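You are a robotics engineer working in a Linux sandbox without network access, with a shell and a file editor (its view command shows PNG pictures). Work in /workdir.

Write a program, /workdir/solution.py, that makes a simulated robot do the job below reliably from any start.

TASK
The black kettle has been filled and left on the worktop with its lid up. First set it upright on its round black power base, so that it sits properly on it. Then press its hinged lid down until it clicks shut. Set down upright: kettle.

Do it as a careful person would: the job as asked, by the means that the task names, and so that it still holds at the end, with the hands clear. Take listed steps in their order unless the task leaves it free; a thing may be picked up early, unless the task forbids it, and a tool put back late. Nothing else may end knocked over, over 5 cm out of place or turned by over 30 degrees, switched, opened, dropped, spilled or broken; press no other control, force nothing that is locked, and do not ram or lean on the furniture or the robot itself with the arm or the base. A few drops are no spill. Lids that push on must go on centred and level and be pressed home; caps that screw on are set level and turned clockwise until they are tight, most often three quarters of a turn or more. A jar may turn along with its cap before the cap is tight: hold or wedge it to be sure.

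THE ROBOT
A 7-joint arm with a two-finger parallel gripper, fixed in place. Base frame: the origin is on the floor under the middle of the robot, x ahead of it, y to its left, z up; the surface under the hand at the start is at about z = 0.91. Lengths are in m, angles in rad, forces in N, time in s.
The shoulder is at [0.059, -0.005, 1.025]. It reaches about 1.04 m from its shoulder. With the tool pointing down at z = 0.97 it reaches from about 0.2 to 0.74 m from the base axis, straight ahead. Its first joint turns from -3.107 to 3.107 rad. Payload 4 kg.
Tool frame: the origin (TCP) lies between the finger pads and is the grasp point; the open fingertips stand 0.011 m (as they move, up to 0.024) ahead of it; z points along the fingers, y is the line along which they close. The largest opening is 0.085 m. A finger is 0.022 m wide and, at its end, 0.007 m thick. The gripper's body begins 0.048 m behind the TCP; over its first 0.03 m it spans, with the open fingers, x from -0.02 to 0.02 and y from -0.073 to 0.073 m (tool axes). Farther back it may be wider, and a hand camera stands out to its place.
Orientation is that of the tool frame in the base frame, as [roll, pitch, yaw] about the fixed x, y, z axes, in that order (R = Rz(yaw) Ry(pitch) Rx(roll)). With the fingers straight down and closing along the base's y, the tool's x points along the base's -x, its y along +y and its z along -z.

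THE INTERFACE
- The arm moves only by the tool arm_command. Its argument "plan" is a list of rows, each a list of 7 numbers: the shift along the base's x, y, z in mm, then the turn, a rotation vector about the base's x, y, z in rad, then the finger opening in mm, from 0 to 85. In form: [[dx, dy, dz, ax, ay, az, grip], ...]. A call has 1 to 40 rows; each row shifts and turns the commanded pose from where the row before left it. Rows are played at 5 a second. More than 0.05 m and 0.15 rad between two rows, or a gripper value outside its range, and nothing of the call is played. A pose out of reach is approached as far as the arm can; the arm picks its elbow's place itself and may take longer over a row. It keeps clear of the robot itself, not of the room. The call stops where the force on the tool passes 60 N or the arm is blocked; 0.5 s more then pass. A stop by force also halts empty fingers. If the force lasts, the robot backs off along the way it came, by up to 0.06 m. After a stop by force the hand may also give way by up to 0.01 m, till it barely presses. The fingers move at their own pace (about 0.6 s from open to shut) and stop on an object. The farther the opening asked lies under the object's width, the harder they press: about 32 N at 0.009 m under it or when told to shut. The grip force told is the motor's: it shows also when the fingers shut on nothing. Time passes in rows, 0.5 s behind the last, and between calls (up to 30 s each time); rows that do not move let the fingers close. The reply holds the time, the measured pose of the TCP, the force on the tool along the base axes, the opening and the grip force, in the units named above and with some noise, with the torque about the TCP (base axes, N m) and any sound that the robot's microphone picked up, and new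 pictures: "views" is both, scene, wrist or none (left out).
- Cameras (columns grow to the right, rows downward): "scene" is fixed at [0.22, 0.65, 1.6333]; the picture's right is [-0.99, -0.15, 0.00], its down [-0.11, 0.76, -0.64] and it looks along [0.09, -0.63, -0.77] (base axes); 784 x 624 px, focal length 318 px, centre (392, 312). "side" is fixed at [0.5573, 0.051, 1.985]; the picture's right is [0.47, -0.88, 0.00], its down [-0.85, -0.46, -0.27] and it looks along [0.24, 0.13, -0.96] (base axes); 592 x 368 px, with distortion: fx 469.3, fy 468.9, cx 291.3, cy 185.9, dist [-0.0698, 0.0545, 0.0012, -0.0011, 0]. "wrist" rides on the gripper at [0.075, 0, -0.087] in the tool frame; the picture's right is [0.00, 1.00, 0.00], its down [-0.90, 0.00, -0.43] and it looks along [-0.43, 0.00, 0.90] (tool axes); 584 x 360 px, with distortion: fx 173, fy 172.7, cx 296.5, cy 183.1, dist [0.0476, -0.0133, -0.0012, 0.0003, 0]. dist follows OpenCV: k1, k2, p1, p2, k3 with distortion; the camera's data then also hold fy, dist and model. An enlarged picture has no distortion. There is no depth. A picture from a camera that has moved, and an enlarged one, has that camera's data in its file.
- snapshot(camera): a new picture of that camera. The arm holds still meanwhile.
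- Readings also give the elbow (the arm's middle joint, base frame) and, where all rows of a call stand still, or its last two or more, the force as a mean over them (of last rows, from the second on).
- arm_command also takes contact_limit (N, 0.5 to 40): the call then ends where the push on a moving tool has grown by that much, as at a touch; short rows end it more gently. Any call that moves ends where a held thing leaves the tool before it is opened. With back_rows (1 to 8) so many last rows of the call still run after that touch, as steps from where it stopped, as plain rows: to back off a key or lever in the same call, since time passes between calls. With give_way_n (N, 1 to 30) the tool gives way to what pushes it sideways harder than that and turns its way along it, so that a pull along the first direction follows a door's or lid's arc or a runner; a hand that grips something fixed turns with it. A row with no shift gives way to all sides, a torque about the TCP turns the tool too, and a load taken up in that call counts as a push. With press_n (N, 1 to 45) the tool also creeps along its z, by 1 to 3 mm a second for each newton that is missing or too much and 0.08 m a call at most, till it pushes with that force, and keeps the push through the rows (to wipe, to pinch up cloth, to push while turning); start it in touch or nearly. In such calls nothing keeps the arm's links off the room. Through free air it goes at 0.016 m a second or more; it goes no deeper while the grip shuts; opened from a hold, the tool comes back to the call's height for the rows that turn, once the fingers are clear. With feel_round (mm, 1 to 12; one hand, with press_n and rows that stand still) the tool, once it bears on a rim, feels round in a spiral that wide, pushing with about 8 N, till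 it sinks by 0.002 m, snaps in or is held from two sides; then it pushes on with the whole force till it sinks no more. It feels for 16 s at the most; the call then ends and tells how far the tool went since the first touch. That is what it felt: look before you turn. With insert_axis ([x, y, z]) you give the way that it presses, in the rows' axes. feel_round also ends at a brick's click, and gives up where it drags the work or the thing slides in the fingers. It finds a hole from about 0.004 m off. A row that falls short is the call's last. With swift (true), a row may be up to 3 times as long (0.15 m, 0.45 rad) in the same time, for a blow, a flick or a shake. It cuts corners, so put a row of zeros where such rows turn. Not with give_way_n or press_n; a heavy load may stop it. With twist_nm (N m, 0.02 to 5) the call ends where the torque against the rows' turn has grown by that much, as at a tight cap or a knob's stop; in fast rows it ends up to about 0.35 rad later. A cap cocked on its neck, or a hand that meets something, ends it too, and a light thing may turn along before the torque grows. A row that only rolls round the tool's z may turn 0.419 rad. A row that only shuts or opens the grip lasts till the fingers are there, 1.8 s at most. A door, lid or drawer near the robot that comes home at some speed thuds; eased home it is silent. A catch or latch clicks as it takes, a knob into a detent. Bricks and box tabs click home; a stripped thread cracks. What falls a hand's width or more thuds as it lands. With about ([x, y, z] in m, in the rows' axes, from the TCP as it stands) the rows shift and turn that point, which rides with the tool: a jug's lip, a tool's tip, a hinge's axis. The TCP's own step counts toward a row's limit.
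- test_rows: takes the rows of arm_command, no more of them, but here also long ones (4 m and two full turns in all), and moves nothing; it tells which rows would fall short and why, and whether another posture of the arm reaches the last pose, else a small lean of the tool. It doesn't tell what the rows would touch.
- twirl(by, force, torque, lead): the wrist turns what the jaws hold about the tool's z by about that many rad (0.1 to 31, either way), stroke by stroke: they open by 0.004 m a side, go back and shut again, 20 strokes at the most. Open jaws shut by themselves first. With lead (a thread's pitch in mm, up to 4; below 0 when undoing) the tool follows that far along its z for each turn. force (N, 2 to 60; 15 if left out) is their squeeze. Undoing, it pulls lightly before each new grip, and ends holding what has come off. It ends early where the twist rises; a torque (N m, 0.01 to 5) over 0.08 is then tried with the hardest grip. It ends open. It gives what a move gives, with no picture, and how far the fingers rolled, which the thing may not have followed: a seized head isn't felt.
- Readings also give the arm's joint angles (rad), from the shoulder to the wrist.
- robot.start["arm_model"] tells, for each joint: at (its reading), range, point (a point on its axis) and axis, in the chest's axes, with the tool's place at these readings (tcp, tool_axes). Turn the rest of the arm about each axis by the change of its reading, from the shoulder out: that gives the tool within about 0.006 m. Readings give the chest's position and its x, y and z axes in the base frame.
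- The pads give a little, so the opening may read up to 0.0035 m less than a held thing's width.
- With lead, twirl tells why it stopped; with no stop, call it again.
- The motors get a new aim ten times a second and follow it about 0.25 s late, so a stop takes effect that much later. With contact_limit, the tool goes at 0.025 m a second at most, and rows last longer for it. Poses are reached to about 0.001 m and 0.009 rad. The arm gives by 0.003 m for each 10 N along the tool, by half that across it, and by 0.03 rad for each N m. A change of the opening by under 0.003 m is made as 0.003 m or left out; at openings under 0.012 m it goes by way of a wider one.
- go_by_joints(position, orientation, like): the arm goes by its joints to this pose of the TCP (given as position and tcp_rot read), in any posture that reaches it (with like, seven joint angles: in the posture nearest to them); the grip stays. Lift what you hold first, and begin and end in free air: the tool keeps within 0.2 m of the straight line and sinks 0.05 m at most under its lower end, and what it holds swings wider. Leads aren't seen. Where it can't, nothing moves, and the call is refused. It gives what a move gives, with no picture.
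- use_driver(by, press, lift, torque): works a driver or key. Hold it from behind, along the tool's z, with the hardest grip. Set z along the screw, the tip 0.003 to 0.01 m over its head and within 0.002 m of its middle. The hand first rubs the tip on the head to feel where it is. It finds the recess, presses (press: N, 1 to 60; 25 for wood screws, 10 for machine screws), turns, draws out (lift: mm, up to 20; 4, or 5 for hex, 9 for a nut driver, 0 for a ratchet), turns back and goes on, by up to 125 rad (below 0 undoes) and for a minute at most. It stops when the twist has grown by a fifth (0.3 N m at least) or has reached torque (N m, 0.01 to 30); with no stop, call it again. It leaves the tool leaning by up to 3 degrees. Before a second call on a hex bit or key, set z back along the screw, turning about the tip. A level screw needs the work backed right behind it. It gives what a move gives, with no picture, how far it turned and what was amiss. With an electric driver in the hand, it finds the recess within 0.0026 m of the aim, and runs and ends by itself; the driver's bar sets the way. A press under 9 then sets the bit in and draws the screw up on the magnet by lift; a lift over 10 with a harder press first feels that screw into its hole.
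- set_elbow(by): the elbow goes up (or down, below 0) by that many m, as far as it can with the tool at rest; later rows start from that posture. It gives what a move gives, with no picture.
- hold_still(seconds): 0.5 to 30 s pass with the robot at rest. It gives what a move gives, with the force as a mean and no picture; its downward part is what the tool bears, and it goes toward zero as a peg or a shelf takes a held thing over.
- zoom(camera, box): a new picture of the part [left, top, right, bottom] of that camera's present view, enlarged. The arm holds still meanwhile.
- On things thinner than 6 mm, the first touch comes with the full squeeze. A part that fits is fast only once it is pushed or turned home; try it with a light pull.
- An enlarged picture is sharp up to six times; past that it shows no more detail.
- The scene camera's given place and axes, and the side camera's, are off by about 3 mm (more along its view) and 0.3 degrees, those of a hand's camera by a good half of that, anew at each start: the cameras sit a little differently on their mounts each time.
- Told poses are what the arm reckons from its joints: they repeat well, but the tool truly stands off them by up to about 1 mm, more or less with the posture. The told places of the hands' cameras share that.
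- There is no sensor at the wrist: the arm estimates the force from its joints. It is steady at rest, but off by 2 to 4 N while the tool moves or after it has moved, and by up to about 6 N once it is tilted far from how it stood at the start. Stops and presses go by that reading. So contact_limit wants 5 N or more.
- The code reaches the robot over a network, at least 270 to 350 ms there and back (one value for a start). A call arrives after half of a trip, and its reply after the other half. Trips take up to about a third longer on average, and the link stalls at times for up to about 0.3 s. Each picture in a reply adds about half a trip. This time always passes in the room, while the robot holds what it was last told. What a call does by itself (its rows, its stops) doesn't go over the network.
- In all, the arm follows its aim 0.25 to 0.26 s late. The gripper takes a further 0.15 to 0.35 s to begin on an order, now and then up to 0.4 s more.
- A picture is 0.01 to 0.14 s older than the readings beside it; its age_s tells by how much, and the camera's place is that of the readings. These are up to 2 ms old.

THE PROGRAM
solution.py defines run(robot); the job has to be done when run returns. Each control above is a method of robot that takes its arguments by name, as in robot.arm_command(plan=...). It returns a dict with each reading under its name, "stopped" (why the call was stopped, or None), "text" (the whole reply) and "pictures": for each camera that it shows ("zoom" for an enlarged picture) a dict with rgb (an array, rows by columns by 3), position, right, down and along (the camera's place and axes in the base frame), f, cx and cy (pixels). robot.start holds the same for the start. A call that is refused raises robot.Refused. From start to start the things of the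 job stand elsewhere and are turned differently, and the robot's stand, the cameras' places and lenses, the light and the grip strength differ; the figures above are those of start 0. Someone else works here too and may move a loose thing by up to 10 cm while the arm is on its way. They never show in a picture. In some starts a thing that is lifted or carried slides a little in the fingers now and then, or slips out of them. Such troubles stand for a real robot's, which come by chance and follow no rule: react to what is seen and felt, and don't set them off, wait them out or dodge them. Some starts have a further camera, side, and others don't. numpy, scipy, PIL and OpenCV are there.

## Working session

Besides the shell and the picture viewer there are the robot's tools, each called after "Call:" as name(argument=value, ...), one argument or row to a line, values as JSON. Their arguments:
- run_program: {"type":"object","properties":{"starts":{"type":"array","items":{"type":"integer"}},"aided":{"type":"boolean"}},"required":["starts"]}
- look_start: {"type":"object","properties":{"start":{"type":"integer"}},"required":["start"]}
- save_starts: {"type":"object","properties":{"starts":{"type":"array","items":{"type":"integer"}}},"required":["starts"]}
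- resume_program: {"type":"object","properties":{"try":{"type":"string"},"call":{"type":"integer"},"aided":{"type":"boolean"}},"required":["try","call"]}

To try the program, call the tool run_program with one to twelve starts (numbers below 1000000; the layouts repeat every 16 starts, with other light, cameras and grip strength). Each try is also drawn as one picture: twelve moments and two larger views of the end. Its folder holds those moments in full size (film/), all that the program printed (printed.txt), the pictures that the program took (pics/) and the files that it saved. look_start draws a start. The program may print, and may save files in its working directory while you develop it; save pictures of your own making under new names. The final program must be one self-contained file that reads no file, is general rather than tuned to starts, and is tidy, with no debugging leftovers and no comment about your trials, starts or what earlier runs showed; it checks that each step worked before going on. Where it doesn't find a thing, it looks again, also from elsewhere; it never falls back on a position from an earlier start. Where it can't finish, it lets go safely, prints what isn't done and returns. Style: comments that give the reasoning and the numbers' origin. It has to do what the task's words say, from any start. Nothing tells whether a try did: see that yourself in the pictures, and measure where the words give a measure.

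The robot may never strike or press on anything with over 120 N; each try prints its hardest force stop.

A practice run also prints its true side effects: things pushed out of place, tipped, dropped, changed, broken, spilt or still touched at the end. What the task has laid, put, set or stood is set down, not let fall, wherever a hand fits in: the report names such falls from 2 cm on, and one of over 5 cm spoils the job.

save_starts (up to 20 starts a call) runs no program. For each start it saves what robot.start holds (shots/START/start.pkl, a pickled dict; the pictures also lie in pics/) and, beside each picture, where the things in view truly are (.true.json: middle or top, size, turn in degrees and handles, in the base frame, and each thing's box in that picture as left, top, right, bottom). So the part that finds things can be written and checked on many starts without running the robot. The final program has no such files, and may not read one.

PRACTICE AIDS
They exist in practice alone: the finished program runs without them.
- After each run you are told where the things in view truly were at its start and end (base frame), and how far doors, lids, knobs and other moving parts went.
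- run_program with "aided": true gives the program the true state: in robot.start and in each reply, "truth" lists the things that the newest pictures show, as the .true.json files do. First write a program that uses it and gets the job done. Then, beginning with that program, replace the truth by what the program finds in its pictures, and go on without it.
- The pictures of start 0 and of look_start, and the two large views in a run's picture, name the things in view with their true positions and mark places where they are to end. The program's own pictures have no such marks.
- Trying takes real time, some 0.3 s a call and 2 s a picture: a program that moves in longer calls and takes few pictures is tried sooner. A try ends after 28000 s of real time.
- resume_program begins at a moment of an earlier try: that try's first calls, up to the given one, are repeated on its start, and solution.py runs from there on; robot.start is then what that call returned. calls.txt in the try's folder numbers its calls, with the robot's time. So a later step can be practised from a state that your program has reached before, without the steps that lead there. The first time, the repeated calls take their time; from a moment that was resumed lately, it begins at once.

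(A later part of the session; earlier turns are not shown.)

```bash
cd /workdir; cat src_v12y/f_job.py
```

```text
# ----------------------------------------------------------------------------------------------------------------------
# The job. Grips are tool poses in the kettle's frame, and openings are in mm.
# ----------------------------------------------------------------------------------------------------------------------

# The filled kettle weighs 14.5 N and so twists its handle with 1.8 N m, too much for the pads' friction. The hand
# therefore comes from the side that has no switch and rolls until the bar lies slantwise between the pads, bearing
# on an upper edge of one and a lower edge of the other. Wedged so, the bar holds the jaws about 44 mm apart.
GRIP_POINT = np.array([0.1255, 0, 0.10])  # the middle of the handle's straight part
BAR_LEAN = deg(1.4)  # by so much that part leans towards the body
LIFT = (GRIP_POINT + 0.003 * aim(deg(-90), deg(30))[:, 2], aim(deg(-90), deg(30), deg(-35)))
LIFT_ENTRY = (LIFT[0], aim(deg(-90), deg(30), deg(-15)))  # rolled less, the bar passes freely between the fingers
ENTRY_GAP, LOOSE_GAP, LIFT_GAP = 47, 49, 39  # no wider than needed, as the inner finger passes close to the body

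CARRY = RIM + 0.015  # the foot's height on the way: it clears the rim even after a slide, and cannot fall far
SWEEP = RIM + 0.004  # lower than a 6 mm cord on the rim, so that the foot pushes that cord off the seat
FAR = 0.86  # with the base farther out than this, the kettle takes about all the torque that the shoulder has
ELBOW_OUT = deg(55)  # swung aside so far, the elbow shares that load among three joints and stays clear of the pans


class Unfinished(Exception):
    """The job cannot go on; the text says why."""


def on_knob(azimuth):
    """The shut fingertips (24 mm ahead of the TCP) with their lower edge (11 mm down) just past the middle of the knob
    of the lid, which rests 3 mm ajar. They point only slightly down: under the cupboards an upright hand has no room."""
    axes = aim(azimuth, deg(25))
    return np.array([-0.013, 0, 0.228]) + 0.006 * level(azimuth) + axes @ (0.011, 0, -0.024), axes


def behind_lid(azimuth, angle=LID_UP, off=0.045):
    """The shut fingertips this far behind the lid when it is open by this angle: 8 cm up it, and beside its knob."""
    axes = aim(azimuth, deg(20))
    return HINGE + turn([0, angle, 0]) @ (-0.08, 0.025, off) - 0.024 * axes[:, 2], axes


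def upright(place, yaw, height):
    """A planned place of the kettle, with its foot this high above the worktop."""
    return Thing([], np.r_[place[:2], TOP + height], turn(yaw * UP))


def leg(start, end, step=0.02):
    """Upright places from one to another, at the latter's height. The handle never swings round the far side."""
    def from_outward(kettle):
        return (kettle.yaw - bearing(kettle.foot)) % (2 * np.pi)

    spin = from_outward(end) - from_outward(start) + bearing(end.foot) - bearing(start.foot)
    count = int(max(apart(start.foot, end.foot), 0.15 * abs(spin)) / step) + 1  # the hand is 0.15 off the axis
    return [upright(start.foot + s * (end.foot - start.foot), start.yaw + s * spin, end.foot[2] - TOP)
            for s in np.arange(1, count + 1) / count]


class Job:
    """What is known of the scene, and the steps of the job."""

    def __init__(self, robot):
        self.arm = Arm(robot)
        self.kettle = self.base = self.worktop = self.cord = self.kettle_views = None
        self.lid = LID_UP  # the lid's angle, as last seen
        self.hold = None  # while the kettle is held: the tool's pose in its frame
        self.misjudged = 0.0  # by how much the pictures put the held kettle too high
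        self.base_place = None  # where the base was when the route was planned
        self.base_gone = False  # whether it has left that place since
        self.proof = 25  # so many points of its outline (a quarter) must be in view to call it missing
        self.sweep_height = SWEEP
        self.on_base = False
        self.placings = self.corrections = self.presses = 0

    @property
    def sweeping(self):
        """Whether a cord is to be pushed off the seat. Pushing one that is caught would only drag and tip the base."""
        return self.cord is not None and self.cord.loose

    @property
    def cord_caught(self):
        return self.cord is not None and not self.cord.loose

    def work(self):
        """Looks and does the next open step, until the kettle is seen seated and its lid down after a click."""
        self.draw_in()
        for _ in range(12):  # a plain job takes three rounds; the rest are for turning the kettle and for mishaps
            self.look()
            self.on_base = self.seated()
            if not self.on_base and self.liftable(self.kettle):
                self.place()
            elif not self.on_base:
                self.swivel()
            elif self.lid or not self.arm.clicked:
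                self.shut_lid()
            else:
                return
        raise Unfinished('too many attempts')

    # Free moves

    def draw_in(self):
        """Brings the hand up into the free layer, near the robot, where there is no hood above it."""
        arm = self.arm
        inward = 0.33 * level(bearing(arm.tcp))
        if not arm.move((inward + arm.tcp[2] * UP, arm.axes), (inward + HIGH * UP, arm.axes)):
            self.rise()

    def overhead(self, tcp, axes):
        """The pose in the free layer that is most like this one: drawn in, turned outward or flatter as need be."""
        askew = wrap(bearing(axes[:, 2]) - bearing(tcp))
        across = unit(np.cross(axes[:, 2], UP))
        options = [(abs(radius - apart(tcp, 0)) + 0.15 * abs(share * askew) + 0.05 * flatter, radius, share, flatter)
                   for radius in np.arange(0.38, 0.621, 0.02) for share in (0, 0.15, 0.3, 0.5)
                   for flatter in deg([0, 10, 20, 30, 40])]
        for _, radius, share, flatter in sorted(options):
            pose = radius * level(bearing(tcp)) + HIGH * UP, turn(-share * askew * UP) @ turn(flatter * across) @ axes
            if not self.arm.intrusion(*pose) and self.arm.reaches(pose):
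                return pose
        raise Unfinished('the arm cannot get above the kettle')

    def rise(self):
        arm = self.arm
        if arm.tcp[2] < HIGH - 0.02 and not arm.move(self.overhead(arm.tcp, arm.axes)):
            raise Unfinished('the way up is blocked')

    def withdraw(self):
        """Leaves the handle backwards and a little upwards, which keeps the hand off the pans."""
        self.arm.move(backed((self.arm.tcp + 0.035 * UP, self.arm.axes)), speed=0.06)
        self.rise()

    def overlook(self, target, aside=0.0):
        """Points the wrist camera at the target from about 0.3 m short of it, swung aside about the robot's axis."""
        self.rise()
        poses = []
        for farther in (0, 0.06):  # the arm may find no way to a pose close to itself
            distance = np.clip(apart(target, 0) - 0.3, 0.42, 0.62) + farther
            tcp = distance * level(bearing(target) + aside) + HIGH * UP
            sight = target - tcp - 0.1 * UP  # the camera is 0.1 above and 0.05 behind the TCP
            # It looks 25 degrees below the fingers; taking off only 15 leaves the target just above them.
            pitch = np.clip(np.arctan2(-sight[2], apart(sight, 0) + 0.05) - deg(15), deg(25), deg(50))
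            poses.append((tcp, aim(bearing(sight), pitch)))
        if not (any(self.arm.swing(*pose) for pose in poses) or self.arm.move(poses[0])):
            raise Unfinished('the arm cannot get to where it would look from')

    # Looking

    def look(self):
        """Finds kettle and base where they were last seen, or else anywhere in reach."""
        if not (self.kettle and self.find_kettle() and self.find_base()):
            self.survey()
            if not (self.find_kettle() and self.find_base()):
                raise Unfinished('the kettle or its base cannot be made out')

    def survey(self):
        """Looks round, in one direction after another, until both show roughly."""
        grid = plane(np.array([0.3, 0, TOP]), 0.9)
        views = []
        for direction in deg([-10, -55, 35, -100, 80]):
            self.overlook(0.75 * level(direction) + TOP * UP)
            views = views[:-1] + self.arm.views()  # all wrist views so far, and the newest of the scene
            known = self.base if self.base and self.base.support > FOUND else None
            self.kettle = search_kettle(views, grid, self.lid, known)
            self.base = search_base(views, grid, self.kettle)
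            self.log('survey')
            if min(self.kettle.support, self.base.support) > (FOUND + CHANCE) / 2:  # a closer look follows
                return
        raise Unfinished('the kettle or its base is nowhere in sight')

    def find_kettle(self):
        """Looks closely at the kettle and its lid, from up to three sides."""
        middle = self.kettle.foot + 0.13 * UP
        grid = plane(np.r_[middle[:2], TOP], 0.15)  # someone may have moved it by 0.1
        for aside in (0, 0.35, -0.35):
            self.overlook(middle, aside)
            views = self.arm.views(middle, 0.3)
            up, down = (search_kettle(views, grid, lid, self.base, self.kettle) for lid in (LID_UP, 0.0))
            self.log('find', up.support, up.top_support, down.support)
            # A raised lid may show faintly against the tiles, so the fit of the whole has a say as well.
            is_up = up.top_support + 2 * (up.support - down.support) > 0.12
            kettle, lid = (up, LID_UP) if is_up else (down, 0.0)
            if kettle.support > FOUND:
                self.kettle, self.lid, self.kettle_views = kettle, lid, views
                self.arm.clicked &= not is_up  # whatever clicked, it wasn't the lid's catch
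                self.log('kettle')
                return True
        return False

    def find_base(self):
        """Looks closely at the base and what is round it, from up to three sides."""
        arm = self.arm
        # Under the kettle it shows as a narrow ring; the hand then stands aside, not to hide it from the scene camera.
        for aside in (0.3, 0, -0.3) if apart(self.kettle.foot, self.base.foot) < OVERLAP else (0, -0.3, 0.3):
            self.overlook(self.base.foot, aside)
            kettle, wide = self.kettle, arm.views()
            base, cord = search_base(wide, plane(self.base.foot, 0.15), kettle), self.cord
            if apart(kettle.foot, base.foot) < OVERLAP:
                # Fitted together, the two share the cameras' errors, and the one's offset from the other is exact.
                views = arm.views((kettle.foot + base.foot) / 2 + 0.12 * UP, 0.24) + self.kettle_views
                pairs = [(kettle.copy(), guess) for guess in (base, self.base.copy())]
                for pair in pairs:
                    fit(pair, [RAISED, LYING], views, reaches=NARROW)
                kettle, base = max(pairs, key=lambda pair: pair[0].support + pair[1].support)
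            else:
                views = arm.views(base.foot, 0.14)
                fit([base], [LYING], views, [kettle])
                cord = cord_on_seat(views[0], base, kettle) if views else None
            if base.support > FOUND:
                self.kettle, self.base, self.cord = kettle, base, cord
                self.worktop = Worktop(wide + wide[:1], base, kettle)  # the wrist view is nearer, and votes twice
                self.log('base')
                return True
            self.log('no base', base.support)
        return False

    def seated(self):
        """Whether the kettle sits in the seat. With an edge on the 6 mm rim or on the cord, it leans by 2.2 degrees
        or more; with the lid down, its outline tells the lean less well. If the cord is caught, or it leans even after
        a second placing, what lies under it cannot be cleared, and the middle of the seat is the best there is."""
        lean = 6 if self.cord_caught or self.placings > 1 else 1.5 if self.lid else 2.8
        return apart(self.kettle.foot, self.base.foot) < IN_SEAT and self.kettle.tilt < deg(lean)

    # Getting to the kettle

    def liftable(self, kettle):
        """Whether the arm can reach the lifting grip on a kettle that stands so, and leave it again."""
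        grasp = kettle.pose(LIFT)
        return self.arm.reaches(grasp, backed(grasp))

    def get_ready(self, pose, opening, elbow_out=0.0):
        """Comes down just short of a pose at the kettle, and makes sure from there that the kettle hasn't moved."""
        arm, kettle = self.arm, self.kettle
        ready = backed(kettle.pose(pose))
        self.rise()
        above = self.overhead(*ready)
        if not (arm.swing(*above, elbow_out) or arm.swing(*above) or arm.move(above) and arm.at(*above)):
            raise Unfinished('the arm cannot get above the kettle')
        if not arm.move(ready, grip=opening, contact_limit=15):  # moving and tilting put the reading off by 4 + 6 N
            return False
        seen = kettle.copy()
        skews = refit(seen, arm.views(kettle.foot + 0.13 * UP, 0.2), self.base)
        if seen.support < FOUND or apart(seen.foot, kettle.foot) > 0.015:  # more than the earlier look can be off
            self.log('moved', seen.support, (seen.foot - kettle.foot) * 1000)
            return False
        kettle.foot, kettle.axes, kettle.support = seen.foot, seen.axes, seen.support
        # From so near, the wrist camera places the kettle to a millimetre or two, and that aligns the scene camera.
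        arm.scene_skew, arm.scene_error = arm.scene_skew + skews[-1], 0.002
        self.log('ready')
        return True

    def approach(self, grasp, opening, elbow_out=0.0):
        """Slides the open fingers round the handle. Where they touch something, they come back."""
        arm, kettle = self.arm, self.kettle
        if not self.get_ready(grasp, opening, elbow_out):
            return False
        # 8 N is twice the reading's error in motion, and about what it takes to slide the kettle.
        if arm.move(backed(kettle.pose(grasp), 0.05), rest=0) and arm.move(kettle.pose(grasp), contact_limit=8):
            return True
        arm.move(backed(kettle.pose(grasp)))
        return False

    # Turning the kettle on the worktop, where its handle points so that the lifting grip is out of reach

    def plan_swivel(self):
        """A plain grip on the bar, and the places through which it can drag the kettle round, as far as needed or
        as one grip reaches."""
        kettle = self.kettle
        pivot = kettle.foot - 0.02 * level(kettle.yaw)  # dragged by its handle, it turns about a point past its axis

        def swung(angle):
            return upright(pivot + 0.02 * level(kettle.yaw + angle), kettle.yaw + angle, kettle.foot[2] - TOP)

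        angles = np.arange(0, 2 * np.pi, deg(5)) - (kettle.yaw - bearing(kettle.foot)) % (2 * np.pi)
        margin = ndimage.distance_transform_edt([self.liftable(swung(angle)) for angle in angles])
        if not margin.any():
< truncated lines 272-313 >
...would drag the light base round, and two things keep it slack. The kettle hooks
        towards the back first, so that it meets the cord high up, where the way round it is shorter. And it turns
        by 25 degrees on the last stretch, which rolls the cord towards the end that is fixed in the base."""
        base, arm, outward = self.base, self.arm, bearing(self.base.foot)
        height, short, twist = (self.sweep_height, 0.07, deg(25)) if self.sweeping else (CARRY, 0.06, 0.0)
        plans = []
        for yaw in outward + deg(np.arange(80, 151, 5)):  # the handle on the left, so the hand points outward
            goal = upright(base.foot, yaw, height)
            if not (self.liftable(goal) and self.lid_in_reach(goal, deg(-90))):
                continue
            for entry, bend in product(deg(np.arange(90, 221, 10)), deg([0, -25, 25, -50, 50])):
                side = np.sign(wrap(entry + bend))
                if twist and (abs(wrap(entry)) > deg(152) or abs(wrap(entry + bend)) > deg(117)):
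                    continue  # from farther in front, the foot would meet the cord low down or end on
                via = upright(base.foot + short * level(outward + entry + bend), yaw + side * twist, height)
                gate = upright(via.foot + 0.15 * level(outward + entry), via.yaw, CARRY)
                if not arm.reaches(via.pose(LIFT), gate.pose(LIFT)):
                    continue
                # Other things being equal: a straight way in, with the handle ending in the middle of its range.
                cost = 1e-3 * (yaw - outward - deg(115)) ** 2 + 1e-4 * bend ** 2
                stops = [gate, via, goal]
                cost += self.crowding(stops)
                if twist:
                    stops.insert(2, upright(base.foot + 0.036 * level(outward + side * deg(70)), via.yaw, height))
                plans.append((cost, stops))
        if not plans:
            raise Unfinished('the base stands out of reach')
        return min(plans, key=lambda plan: plan[0])[1]

    def crowding(self, stops):
        """The cost of a route for passing within 4 cm of other things, and for not keeping to one side of a cord."""
        way = [place for start, end in zip([self.kettle, *stops], stops) for place in leg(start, end, 0.04)]
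        extent = np.vstack([ring(FOOT, 0, 16), 0.125 * level(deg(-60)),  # the foot and the switch,
                            [(0.137, 0, 0), (0.16, -0.02, 0), (0.18, 0.06, 0), (0.16, 0.12, 0)]])  # handle and hand
        room = self.worktop.clearance(np.array([place.foot + extent @ place.axes.T for place in way]))
        cost = 0.1 * (np.clip(0.04 - room, 0, 0.08) ** 2).sum()
        if self.sweeping:
            aside = np.array([place.foot - self.cord.point for place in way[-6:-2]]) @ self.cord.across
            cost += 2 * min((np.maximum(0.055 - sign * aside, 0) ** 2).mean() for sign in (-1, 1))
        return cost

    @property
    def holding(self):
        """Whether the bar is wedged: otherwise the jaws reach the opening asked, and press on nothing."""
        return self.hold is not None and self.arm.reading['grip_force'] > 6 and self.arm.gap > LIFT_GAP / 1000

    def follow(self):
        """Moves the kettle's known place along with the hand."""
        self.kettle.axes = self.arm.axes @ self.hold[1].T
        self.kettle.foot = self.arm.tcp - self.kettle.axes @ self.hold[0]

    def check_hold(self):
        """Sees how the kettle hangs in the fingers now and where the base is. False if it is unsafe to go on.

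        A push of 3 N at its foot makes it lean by several degrees. The scene camera misses a lean along its line of
        sight; the wrist camera, close to the top of the handle, doesn't."""
        kettle, base, arm = self.kettle, self.base, self.arm
        self.follow()
        if not self.holding:
            self.log('lost')
            return False
        wrist = arm.view('wrist')
        scene = arm.view('scene', (kettle.foot + base.foot) / 2 + 0.12 * UP, 0.2 + apart(kettle.foot, base.foot) / 3)
        # The bar stays between the pads. Two guesses: the kettle hangs as it did, or has slid down and swung.
        pinch = arm.tcp + arm.axes @ LIFT[1].T @ (GRIP_POINT - LIFT[0])
        pivot = np.array([GRIP_POINT[0], 0, self.hold[0][2]])
        swings = [turn(angle * UP) @ kettle.axes for angle in deg([0, *range(-30, 31, 2)])]
        as_before, *swung = (Thing(kettle.parts, pinch - axes @ pivot, axes) for axes in swings)
        slipped = best_match(wrist + scene, swung, box([0], [0], np.arange(-0.03, 0.007, 0.003)), 0.003)
        as_before.pivot = slipped.pivot = pivot
        seen = best_fit([as_before, slipped], HELD, wrist + scene, reaches=NARROW[1:])
        if seen.support > FOUND:
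            kettle.foot, kettle.axes = seen.foot - self.misjudged * UP, seen.axes
            self.hold = (arm.tcp - kettle.foot) @ kettle.axes, kettle.axes.T @ arm.axes
            self.check_base(scene)
        self.log('hold', seen=seen)
        # After 3 cm of sliding the pads near the bend of the handle; swung far, the body nears the hand.
        firm = self.hold[0][2] - LIFT[0][2] < 0.03 and np.linalg.norm(turn_between(LIFT[1], self.hold[1])) < deg(35)
        return seen.support > CHANCE and firm and not self.base_gone

    def check_base(self, views):
        """Follows the base while the kettle nears it, and notes whether it has gone."""
        kettle, base = self.kettle, self.base
        seen = best_fit([base.copy()], NUDGED, views, [kettle])
        should_show, covered = seen.seen > self.proof, apart(kettle.foot, base.foot) < FOOT
        if covered and should_show and seen.support < FOUND:  # a taut cord can jerk it farther than the fit reaches
            guesses = [Thing(base.parts, base.foot + shift, base.axes) for shift in ring(0.018, 0, 6)]
            jerked = best_fit(guesses, NUDGED, views, [kettle])
            if apart(jerked.foot, kettle.foot) > apart(base.foot, kettle.foot) + 0.005:  # but only away from the foot
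                seen = jerked
        if seen.support > FOUND:
            base.foot = seen.foot
        self.log('~base', seen.support, seen.seen)
        missing = should_show and seen.support < CHANCE and not covered  # half under the kettle, it may lie in shade
        self.base_gone = missing or apart(base.foot, self.base_place) > 0.035  # it may be pushed by 5 cm at most

    def carry(self, goal, hop):
        """Carries the kettle to the goal, upright, with a check after each hop of so many 2 cm steps."""
        arm, kettle, height = self.arm, self.kettle, goal.foot[2] - TOP
        way = leg(kettle, goal)
        for part in np.array_split(way, -(-len(way) // hop)):
            # A slide is made good on the move; a large one, or one that would take the foot against the rim, first.
            grazing = (abs(apart(kettle.foot, self.base.foot) - OVERLAP) < 0.03
                       and kettle.foot[2] - FOOT * kettle.tilt < TOP + RIM)
            if grazing or goal.foot[2] - kettle.foot[2] > 0.008 or kettle.tilt > deg(4):
                arm.move(upright(kettle.foot, kettle.yaw, height).pose(self.hold), speed=0.03, rest=3)
                if not self.check_hold():
                    return False
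            places = upright(kettle.foot, kettle.yaw, height), *part
            if self.sweeping and apart(self.base.foot, 0) > FAR:  # so low a foot has no room to sag
                arm.keep_elbow(ELBOW_OUT)
            moved = arm.move(*[place.pose(self.hold) for place in places], speed=0.04, rest=3)  # slowly, for the water
            if not (self.check_hold() and moved):
                return False
        return True

    def with_base(self, stop):
        """A stop of the route, shifted as far as the base has been since the route was planned."""
        return upright(stop.foot + self.base.foot - self.base_place, stop.yaw, stop.foot[2] - TOP)

    def bring_over_seat(self, stops):
        """Carries the kettle by way of the stops to just above the middle of the seat."""
        kettle, base = self.kettle, self.base
        hop, near = (1, 0.006) if self.sweeping else (2, 0.003)  # a cord pushes back, and can drag the base
        if not all(self.carry(self.with_base(stop), hop) for stop in stops):
            return False
        for _ in range(2):
            centred = apart(kettle.foot, base.foot) <= near and kettle.tilt <= deg(1)
            if not (centred or self.carry(upright(base.foot, kettle.yaw, SWEEP), 2)):
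                return False
        return True

    def place(self):
        """Lifts the kettle and sets it on the base or, if anything is amiss, down where it stands safely."""
        arm, kettle, base = self.arm, self.kettle, self.base
        if self.base_gone and apart(base.foot, self.base_place) > 0.02:
            self.sweep_height += 0.004  # the foot may have pushed it there
        elif self.base_gone:
            self.proof += 20  # it was there all the time, and the same shadow would hide it again
        gate, *inward = self.plan_route()
        self.log('route', *[np.r_[(k.foot - base.foot)[:2] * 1000, np.degrees(k.yaw)].astype(int) for k in (gate, *inward[:-1])], self.sweeping, self.cord_caught)
        self.base_place, self.base_gone = base.foot, False
        # A near miss is made good on the spot, twice at most, which keeps a cord pushed aside. If it is over 4 cm off,
        # or leans although it is centred, the kettle is taken off first, to get a view of the seat.
        misplaced = apart(kettle.foot, base.foot) < OVERLAP
        near_miss = 0.005 < apart(kettle.foot, base.foot) < 0.04 and self.corrections < 2
        self.corrections = self.corrections + 1 if near_miss else 0
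        if not self.approach(LIFT_ENTRY, ENTRY_GAP, ELBOW_OUT if apart(base.foot, 0) > FAR else 0.0):
            return
        start = upright(kettle.foot, kettle.yaw, SWEEP if near_miss else CARRY)
        arm.move(kettle.pose(LIFT), grip=LOOSE_GAP, rest=3, speed=0.1)
        arm.set_grip(LIFT_GAP)
        self.hold, self.misjudged, standing = LIFT, 0.0, kettle.foot
        if not misplaced and self.check_hold():  # it still stands on the worktop, so its true height is known
            self.misjudged = np.clip(kettle.foot[2] - standing[2], -0.005, 0.005)  # more is no error of a mount
        arm.shift(start.foot - standing, speed=0.02, rest=3)
        if near_miss:
            arrived = self.check_hold() and self.bring_over_seat([])
        else:
            arrived = self.check_hold() and self.carry(gate, 3) and not misplaced and self.bring_over_seat(inward)
            self.placings += arrived
        if self.holding and not arrived:
            # Half over the base it would tip off the rim. If the base has gone, only the place it came from is sure.
            away = apart(kettle.foot, base.foot)
            stops = [self.with_base(gate)] if away < OVERLAP and (away > 0.05 or self.base_gone) else []
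            for stop in stops + ([start] if self.base_gone and not misplaced else []):
                arm.move(*[place.pose(self.hold) for place in leg(kettle, stop)], speed=0.04)
                self.follow()
        self.put_down()

    def put_down(self):
        """Lowers the kettle until most of its weight is off the hand, frees the bar and leaves."""
        arm = self.arm
        if self.holding:
            arm.shift(-0.06 * UP, speed=0.01, contact_limit=9)
        self.follow()
        self.log('down')
        self.hold = None
        arm.set_grip(min(85, max(LOOSE_GAP, 1000 * arm.gap + 4)))  # changes under 3 mm may be left out
        unrolled = arm.tcp, arm.axes @ LIFT[1].T @ LIFT_ENTRY[1]
        if not arm.move(unrolled, speed=0.1, grip=ENTRY_GAP):  # it stops once if it feels the bar leave the pads
            arm.move(unrolled, speed=0.1)
        self.withdraw()

    # Shutting the lid

    def lid_in_reach(self, kettle, azimuth):
        return self.arm.reaches(kettle.pose(behind_lid(azimuth)), kettle.pose(on_knob(azimuth)))

    def shut_lid(self):
        """Tips the lid over if it is up, and presses its knob straight down until it clicks."""
        arm, kettle = self.arm, self.kettle
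        if self.presses == 3:
            raise Unfinished('the lid does not click shut')
        # The fingers point along the hinge or, if that is out of reach, come more from the side of the handle.
        azimuth = next((angle for angle in deg([-90, -105, -120, -135]) if self.lid_in_reach(kettle, angle)), None)
        if azimuth is None:
            raise Unfinished('the lid is out of reach')
        press = on_knob(azimuth)
        start = behind_lid(azimuth) if self.lid else (press[0] + 0.05 * UP, press[1])
        if not self.get_ready(start, 0):
            return
        self.presses += 1
        knob, axes = kettle.pose(press)
        arm.move(kettle.pose(start), speed=0.1)
        if self.lid:  # the fingers follow its arc; below about 70 degrees it sinks by its own weight, onto its catch
            arc = [kettle.pose(behind_lid(azimuth, angle, 0.022)) for angle in deg([82, 70, 60, 50, 40, 30])]
            arm.move(*arc, speed=0.03, contact_limit=10)
        self.log('pushed')
        arm.move((knob + 0.015 * UP, axes), speed=0.05, rest=3)
        arm.shift(-0.03 * UP, speed=0.01, contact_limit=6)
        for push in (10, 15, 21, 28, 36, 45):  # a catch takes up to 40 N
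            if arm.clicked or arm.tcp[2] < knob[2] - 0.03:  # lower than that, the fingers have missed the lid
                break
            arm.move(rest=10, press_n=push, insert_axis=[0, 0, -1])
            self.log('press', push, (arm.tcp[2] - knob[2]) * 1000, arm.reading['force'], arm.clicked)
        for _ in range(6):  # the arm's aim lies up to 5 cm under the knob by now, so go by the measured height
            if arm.tcp[2] < knob[2] + 0.02:
                arm.shift(0.02 * UP, speed=0.05)
        arm.move(backed((arm.tcp, arm.axes), 0.2))

    def let_go(self):
        """Sets down what is held and takes the hand away, as far as that is possible."""
        with suppress(Unfinished, self.arm.robot.Refused):
            if self.hold is not None:
                self.put_down()
            elif self.arm.tcp[2] < HIGH - 0.02:
                self.withdraw()


def run(robot):
    job = Job(robot)
    try:
        job.work()
    except (Unfinished, robot.Refused) as why:
        job.let_go()
        undone = 'pressing the lid shut' if job.on_base else 'setting the kettle on its base and pressing its lid shut'
        print(f'Not done: {undone} ({why}).')
        return
    if job.kettle.tilt < deg(2.8) and not job.cord_caught:
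        print('Done: the kettle sits on its base, and its lid has clicked shut.')
    else:
        cause = '' if job.cord is None else '; the cord could not be cleared off the seat'
        print('Not quite done: the kettle is in the middle of its base and its lid has clicked shut, but it leans by '
              f'{np.degrees(job.kettle.tilt):.0f} degrees{cause}.')
```

```bash
cd /workdir; sed -n 268,320p src_v12y/f_job.py; cat src/e_arm.py
```

```text
        angles = np.arange(0, 2 * np.pi, deg(5)) - (kettle.yaw - bearing(kettle.foot)) % (2 * np.pi)
        margin = ndimage.distance_transform_edt([self.liftable(swung(angle)) for angle in angles])
        if not margin.any():
            raise Unfinished('the kettle stands out of reach')
        goal = min(angles[margin >= min(5, margin.max())], key=abs)  # 25 degrees inside what can be lifted
        way = [swung(angle) for angle in np.linspace(0, goal, int(abs(goal) / deg(8)) + 2)]
        plans = []
        for side, pitch in product(deg(np.arange(-90, 101, 10)), deg([25, 40, 50])):
            axes = turn([0, -BAR_LEAN, 0]) @ aim(np.pi + side, pitch)
            grasp = GRIP_POINT - 0.006 * axes[:, 2], axes
            poses = self.arm.in_reach(place.pose(grasp) for place in way)
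            if len(poses) > 1:
                # Turn far, with fingers that point away from the robot and keep clear of the kettle's body.
                short = abs(goal) * (len(way) - len(poses)) / (len(way) - 1)
                askew = max(abs(wrap(bearing(axes[:, 2]) - bearing(kettle.foot))) for _, axes in poses)
                cost = 3 * short + askew + 2 * max(0, abs(side) - deg(70)) + abs(pitch - deg(40))
                plans.append((cost, grasp, way[1:len(poses)]))
        if not plans:
            raise Unfinished('the handle points where the arm cannot reach it')
        return min(plans, key=lambda plan: plan[0])[1:]

    def swivel(self):
        """Pinches the bar, which a gap of its own width confirms, and drags the kettle round by it."""
        arm, kettle = self.arm, self.kettle
        grasp, way = self.plan_swivel()
        self.log('swivel', np.degrees(wrap(way[-1].yaw - kettle.yaw)))
        planned = kettle.foot
        if not self.approach(grasp, 42):  # 10 mm to spare on either side of the 22 mm bar
            return
        arm.set_grip(15)
        if abs(arm.gap - 2 * BAR) < 0.005:
            poses = [place.pose(grasp) for place in way]
            arm.move(*[(tcp + kettle.foot - planned, axes) for tcp, axes in poses], speed=0.1)
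            kettle.foot, kettle.axes = way[-1].foot, way[-1].axes  # where the next look begins
        self.log('swivelled')
        arm.set_grip(42)
        self.withdraw()

    # Setting the kettle on its base

    def plan_route(self):
        """The stops on the way: a gate clear of the base, a point just short of its middle, and its middle.

        A cord across the seat runs from the front up to the wall, so the foot then comes in low from one side and
        pushes it off. A taut cord would drag the light base round, and two things keep it slack. The kettle hooks
        towards the back first, so that it meets the cord high up, where the way round it is shorter. And it turns
        by 25 degrees on the last stretch, which rolls the cord towards the end that is fixed in the base."""
        base, arm, outward = self.base, self.arm, bearing(self.base.foot)
        height, short, twist = (self.sweep_height, 0.07, deg(25)) if self.sweeping else (CARRY, 0.06, 0.0)
        plans = []
        for yaw in outward + deg(np.arange(80, 151, 5)):  # the handle on the left, so the hand points outward
            goal = upright(base.foot, yaw, height)


# ----------------------------------------------------------------------------------------------------------------------
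# The arm. A pose is a pair: the TCP and the tool's axes as the columns of a matrix.
# ----------------------------------------------------------------------------------------------------------------------

# Free moves keep the hand in the layer of air above the open lid (1.23 when the kettle is on its base) and under the
# cooker hood (1.535, from 0.38 off the robot's axis) and the wall cupboards (1.43, from 0.62 off it).
FLOOR = 1.24
CEILING = (0.34, 0.38, 0.54, 0.60), (1.70, 1.52, 1.52, 1.41)  # distances from the axis, and the height allowed there
HIGH = 1.28  # the TCP's height in that layer


def aim(azimuth, pitch, roll=0.0):
    """Tool axes for fingers that point along the azimuth and down by the pitch, with the camera on top."""
    forward = level(azimuth) * np.cos(pitch) - UP * np.sin(pitch)
    across = level(azimuth - np.pi / 2)
    return np.column_stack([np.cross(across, forward), across, forward]) @ turn(roll * UP)


def backed(pose, by=0.09):
    """The pose drawn back, level, from where the fingers point."""
    return pose[0] - by * level(bearing(pose[1][:, 2])), pose[1]


class Arm:
    """Moves, readings and pictures."""

    def __init__(self, robot):
        self.robot, self.reading, self.model = robot, robot.start, robot.start['arm_model']
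        self.grip = 85  # the opening last asked for, in mm
        self.clicked = False  # whether a click has been heard
        self.chest = np.array(robot.start['chest position'])
        shoulder, elbow, wrist = np.array(self.model['point'])[[1, 3, 5]]
        self.shoulder = shoulder + self.chest
        self.upper, self.fore, self.hand = np.linalg.norm(np.diff([shoulder, elbow, wrist, self.model['tcp']], axis=0),
                                                          axis=1)
        self.bulk = np.vstack([*hand_parts(0.085), 0.055 * BALL - self.hand * UP])  # the hand and the wrist joint
        self.cameras = {name: View(robot.start['pictures'][name]) for name in ('wrist', 'scene')}
        self.wrist_eye = (self.cameras['wrist'].eye - self.tcp) @ self.axes
        self.wrist_axes = self.cameras['wrist'].axes @ self.axes
        # The scene camera is said to be off by 0.3 degrees and 3 mm, together 0.007 rad at its distance.
        self.scene_skew, self.scene_error = np.zeros(2), 0.007

    @property
    def tcp(self):
        return np.array(self.reading['position'])

    @property
    def axes(self):
        return Rotation.from_euler('xyz', self.reading['tcp_rot']).as_matrix()

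    @property
    def gap(self):
        return self.reading['finger_gap']

    def at(self, tcp, axes):
        return np.linalg.norm(self.tcp - tcp) < 0.02 and np.linalg.norm(turn_between(self.axes, axes)) < 0.1

    def call(self, control, **arguments):
        reply = getattr(self.robot, control)(**arguments)
        self.reading = {**self.reading, **reply}
        self.clicked |= any(line.startswith('heard') and 'click' in line for line in reply['text'].splitlines())
        return reply

    def forward(self, joints):
        """The pose for these joint angles, or the poses for many sets of them."""
        tcp, axes = np.array(self.model['tcp']), np.array(self.model['tool_axes']).T
        for i in reversed(range(7)):
            point = self.model['point'][i]
            step = turn(np.multiply.outer(joints[..., i] - self.model['at'][i], self.model['axis'][i]))
            tcp, axes = point + (step @ (tcp - point)[..., None])[..., 0], step @ axes
        return tcp + self.chest, axes

    def posture(self, tcp, axes, elbow_out=0.0):
        """Joint angles for a pose, with the elbow on top or swung aside by an angle; None if it is out of reach."""
        reach = tcp - self.hand * axes[:, 2] - self.shoulder
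        length = np.linalg.norm(reach)
        if not 0.262 < length < self.upper + self.fore - 0.008:  # short of the elbow's stop, and of full stretch
            return None
        elbow = np.arccos((length ** 2 - self.upper ** 2 - self.fore ** 2) / (2 * self.upper * self.fore))
        lean = np.arccos(reach[2] / length) - np.arcsin(self.fore * np.sin(elbow) / length)
        upper = turn(elbow_out * reach / length) @ turn(bearing(reach) * UP) @ turn([0, lean, 0])
        shoulder = Rotation.from_matrix(upper).as_euler('ZYZ') * [1, 1, -1] if elbow_out else (bearing(reach), lean, 0)
        rest = turn([0, -elbow, 0]) @ upper.T @ axes @ turn(np.pi * UP)
        wrists = [(np.arctan2(-s * rest[1, 2], s * rest[0, 2]), s * np.arccos(np.clip(rest[2, 2], -1, 1)),
                   np.arctan2(-s * rest[2, 1], -s * rest[2, 0])) for s in (1, -1)]
        wrist = min(wrists, key=lambda w: w[0] ** 2 + w[2] ** 2)  # of the two, the less twisted
        return np.r_[shoulder, elbow, wrist] if abs(wrist[1]) < 1.8 else None  # the wrist bends to 2.04

    def reaches(self, *poses):
        return all(self.posture(*pose) is not None for pose in poses)

    def in_reach(self, poses):
        """The first poses of a path, as far as the arm can follow them, and back off, without a leap of its joints."""
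        reached, last = [], None
        for pose in poses:
            joints = self.posture(*pose)
            if joints is None or not self.reaches(backed(pose)) or reached and abs(joints - last).max() > 0.6:
                break
            reached, last = [*reached, pose], joints
        return reached

    def move(self, *poses, speed=0.15, grip=None, rest=1, **guard):
        """Goes straight through the poses and stands still for some rows. False if the arm was stopped."""
        self.grip = self.grip if grip is None else grip
        rows, tcp, axes = [], self.tcp, self.axes
        for next_tcp, next_axes in poses:
            shift, spin = next_tcp - tcp, turn_between(axes, next_axes)
            # Five rows a second; at the top speed a row is 0.03 m or 0.12 rad, within the 0.05 and 0.15 allowed.
            count = int(max(np.linalg.norm(shift), np.linalg.norm(spin) / 4) / (speed / 5)) + 1
            rows += [[*(1000 * shift / count).tolist(), *(spin / count).tolist(), self.grip]] * count
            tcp, axes = next_tcp, next_axes
        rows += [[0, 0, 0, 0, 0, 0, self.grip]] * rest
        replies = (self.call('arm_command', plan=rows[i:i + 40], **guard) for i in range(0, len(rows), 40))
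        return not any(reply['stopped'] for reply in replies)

    def shift(self, by, **how):
        return self.move((self.tcp + by, self.axes), **how)

        self.move(grip=opening, rest=6)  # the fingers begin up to 0.75 s late and need up to 0.6 s

    def keep_elbow(self, angle):
        """Swings the elbow back to this angle right of the top, if it has drifted up or down by more than 2 cm.
        Within 28 degrees of the top it is left alone: there a small step down is a wide swing, which jolts the hand."""
        along = unit(self.tcp - self.hand * self.axes[:, 2] - self.shoulder)  # to the wrist; it is nearly level
        elbow = self.reading['elbow'] - self.shoulder
        spoke = elbow - along * (elbow @ along)
        rise = np.linalg.norm(spoke) * np.cos(angle) - spoke[2]
        if unit(spoke) @ unit(np.cross(along, UP)) > np.sin(deg(28)) and abs(rise) > 0.02:
            self.call('set_elbow', by=rise)

    def intrusion(self, tcp, axes):
        """How far the hand sticks out of the free layer, for one pose or many."""
        points = tcp[..., None, :] + self.bulk @ np.swapaxes(axes, -1, -2)
        height = points[..., 2]
        return np.maximum(FLOOR - height, height - np.interp(apart(points, 0), *CEILING)).max(-1).clip(0)

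    def detour(self, goal):
        """The postures to pass on the way to the goal's, as few as keep the hand in the free layer; [] if none do."""
        start = np.array(self.reading['joint angles'])
        low, high = np.array(self.model['range']).T
        allowed = self.intrusion(*self.forward(np.array([start, goal]))).max() + 0.005

        def stops(bends):
            line = np.linspace(start, goal, len(bends) // 7 + 2)[1:-1]
            return np.vstack([start, np.clip(line + bends.reshape(-1, 7), low + 0.05, high - 0.05), goal])

        def intrusions(bends):
            way = stops(bends)
            return self.intrusion(*self.forward(np.linspace(way[:-1], way[1:], 9).reshape(-1, 7)))

        for count in range(4):
            bends = np.zeros(7 * count)
            if count:  # bending the way by a radian costs as much as 5 mm of intrusion
                bends = least_squares(lambda b: np.r_[intrusions(b), 0.005 * b], bends, max_nfev=25).x
            if intrusions(bends).max() < allowed:
                return stops(bends)[1:]
        return []

    def swing(self, tcp, axes, elbow_out=0.0):
        """Goes to a pose by the joints, so as to arrive in a known posture. False if it isn't there afterwards."""
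        goal = self.posture(tcp, axes, elbow_out)
        way = [] if goal is None else self.detour(goal)
        with suppress(self.robot.Refused):
            for count, joints in enumerate(way, 1):
                position, orientation = (tcp, axes) if count == len(way) else self.forward(joints)
                if self.call('go_by_joints', position=position.tolist(), like=joints.tolist(),
                             orientation=Rotation.from_matrix(orientation).as_euler('xyz').tolist())['stopped']:
                    break
        return self.at(tcp, axes)

    def view(self, camera, around=None, radius=0.0):
        """A list with a new view, whole or enlarged to a ball round a point; empty if that ball isn't in sight."""
        lens = self.cameras[camera]
        if camera == 'wrist':
            lens.eye, lens.axes = self.tcp + self.axes @ self.wrist_eye, self.wrist_axes @ self.axes.T
        if around is None:
            picture = self.call('snapshot', camera=camera)['pictures'][camera]
        else:
            pixels = lens.project(around + radius * BALL)
            low, high = np.clip([pixels.min(0), pixels.max(0)], 0, lens.rgb.shape[1::-1])
            if (high - low).min() < 20:
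                return []
            picture = self.call('zoom', camera=camera, box=[int(x) for x in (*low, *high)])['pictures']['zoom']
        parts = [part @ self.axes.T + self.tcp for part in hand_parts(self.gap)]
        if camera == 'wrist':
            return [View(picture, 0.005, parts[:5])]  # its mount is better but nearer; it sees the fingers and palm
        joints = [self.tcp - self.hand * self.axes[:, 2], np.array(self.reading['elbow']), self.shoulder]
        parts += [np.vstack([a + 0.065 * BALL, b + 0.065 * BALL]) for a, b in zip(joints, joints[1:])]  # the links
        view = View(picture, self.scene_error, parts)
        view.centre += view.f * self.scene_skew
        return [view]

    def views(self, around=None, radius=0.0):
        return self.view('wrist', around, radius) + self.view('scene', around, radius)
```

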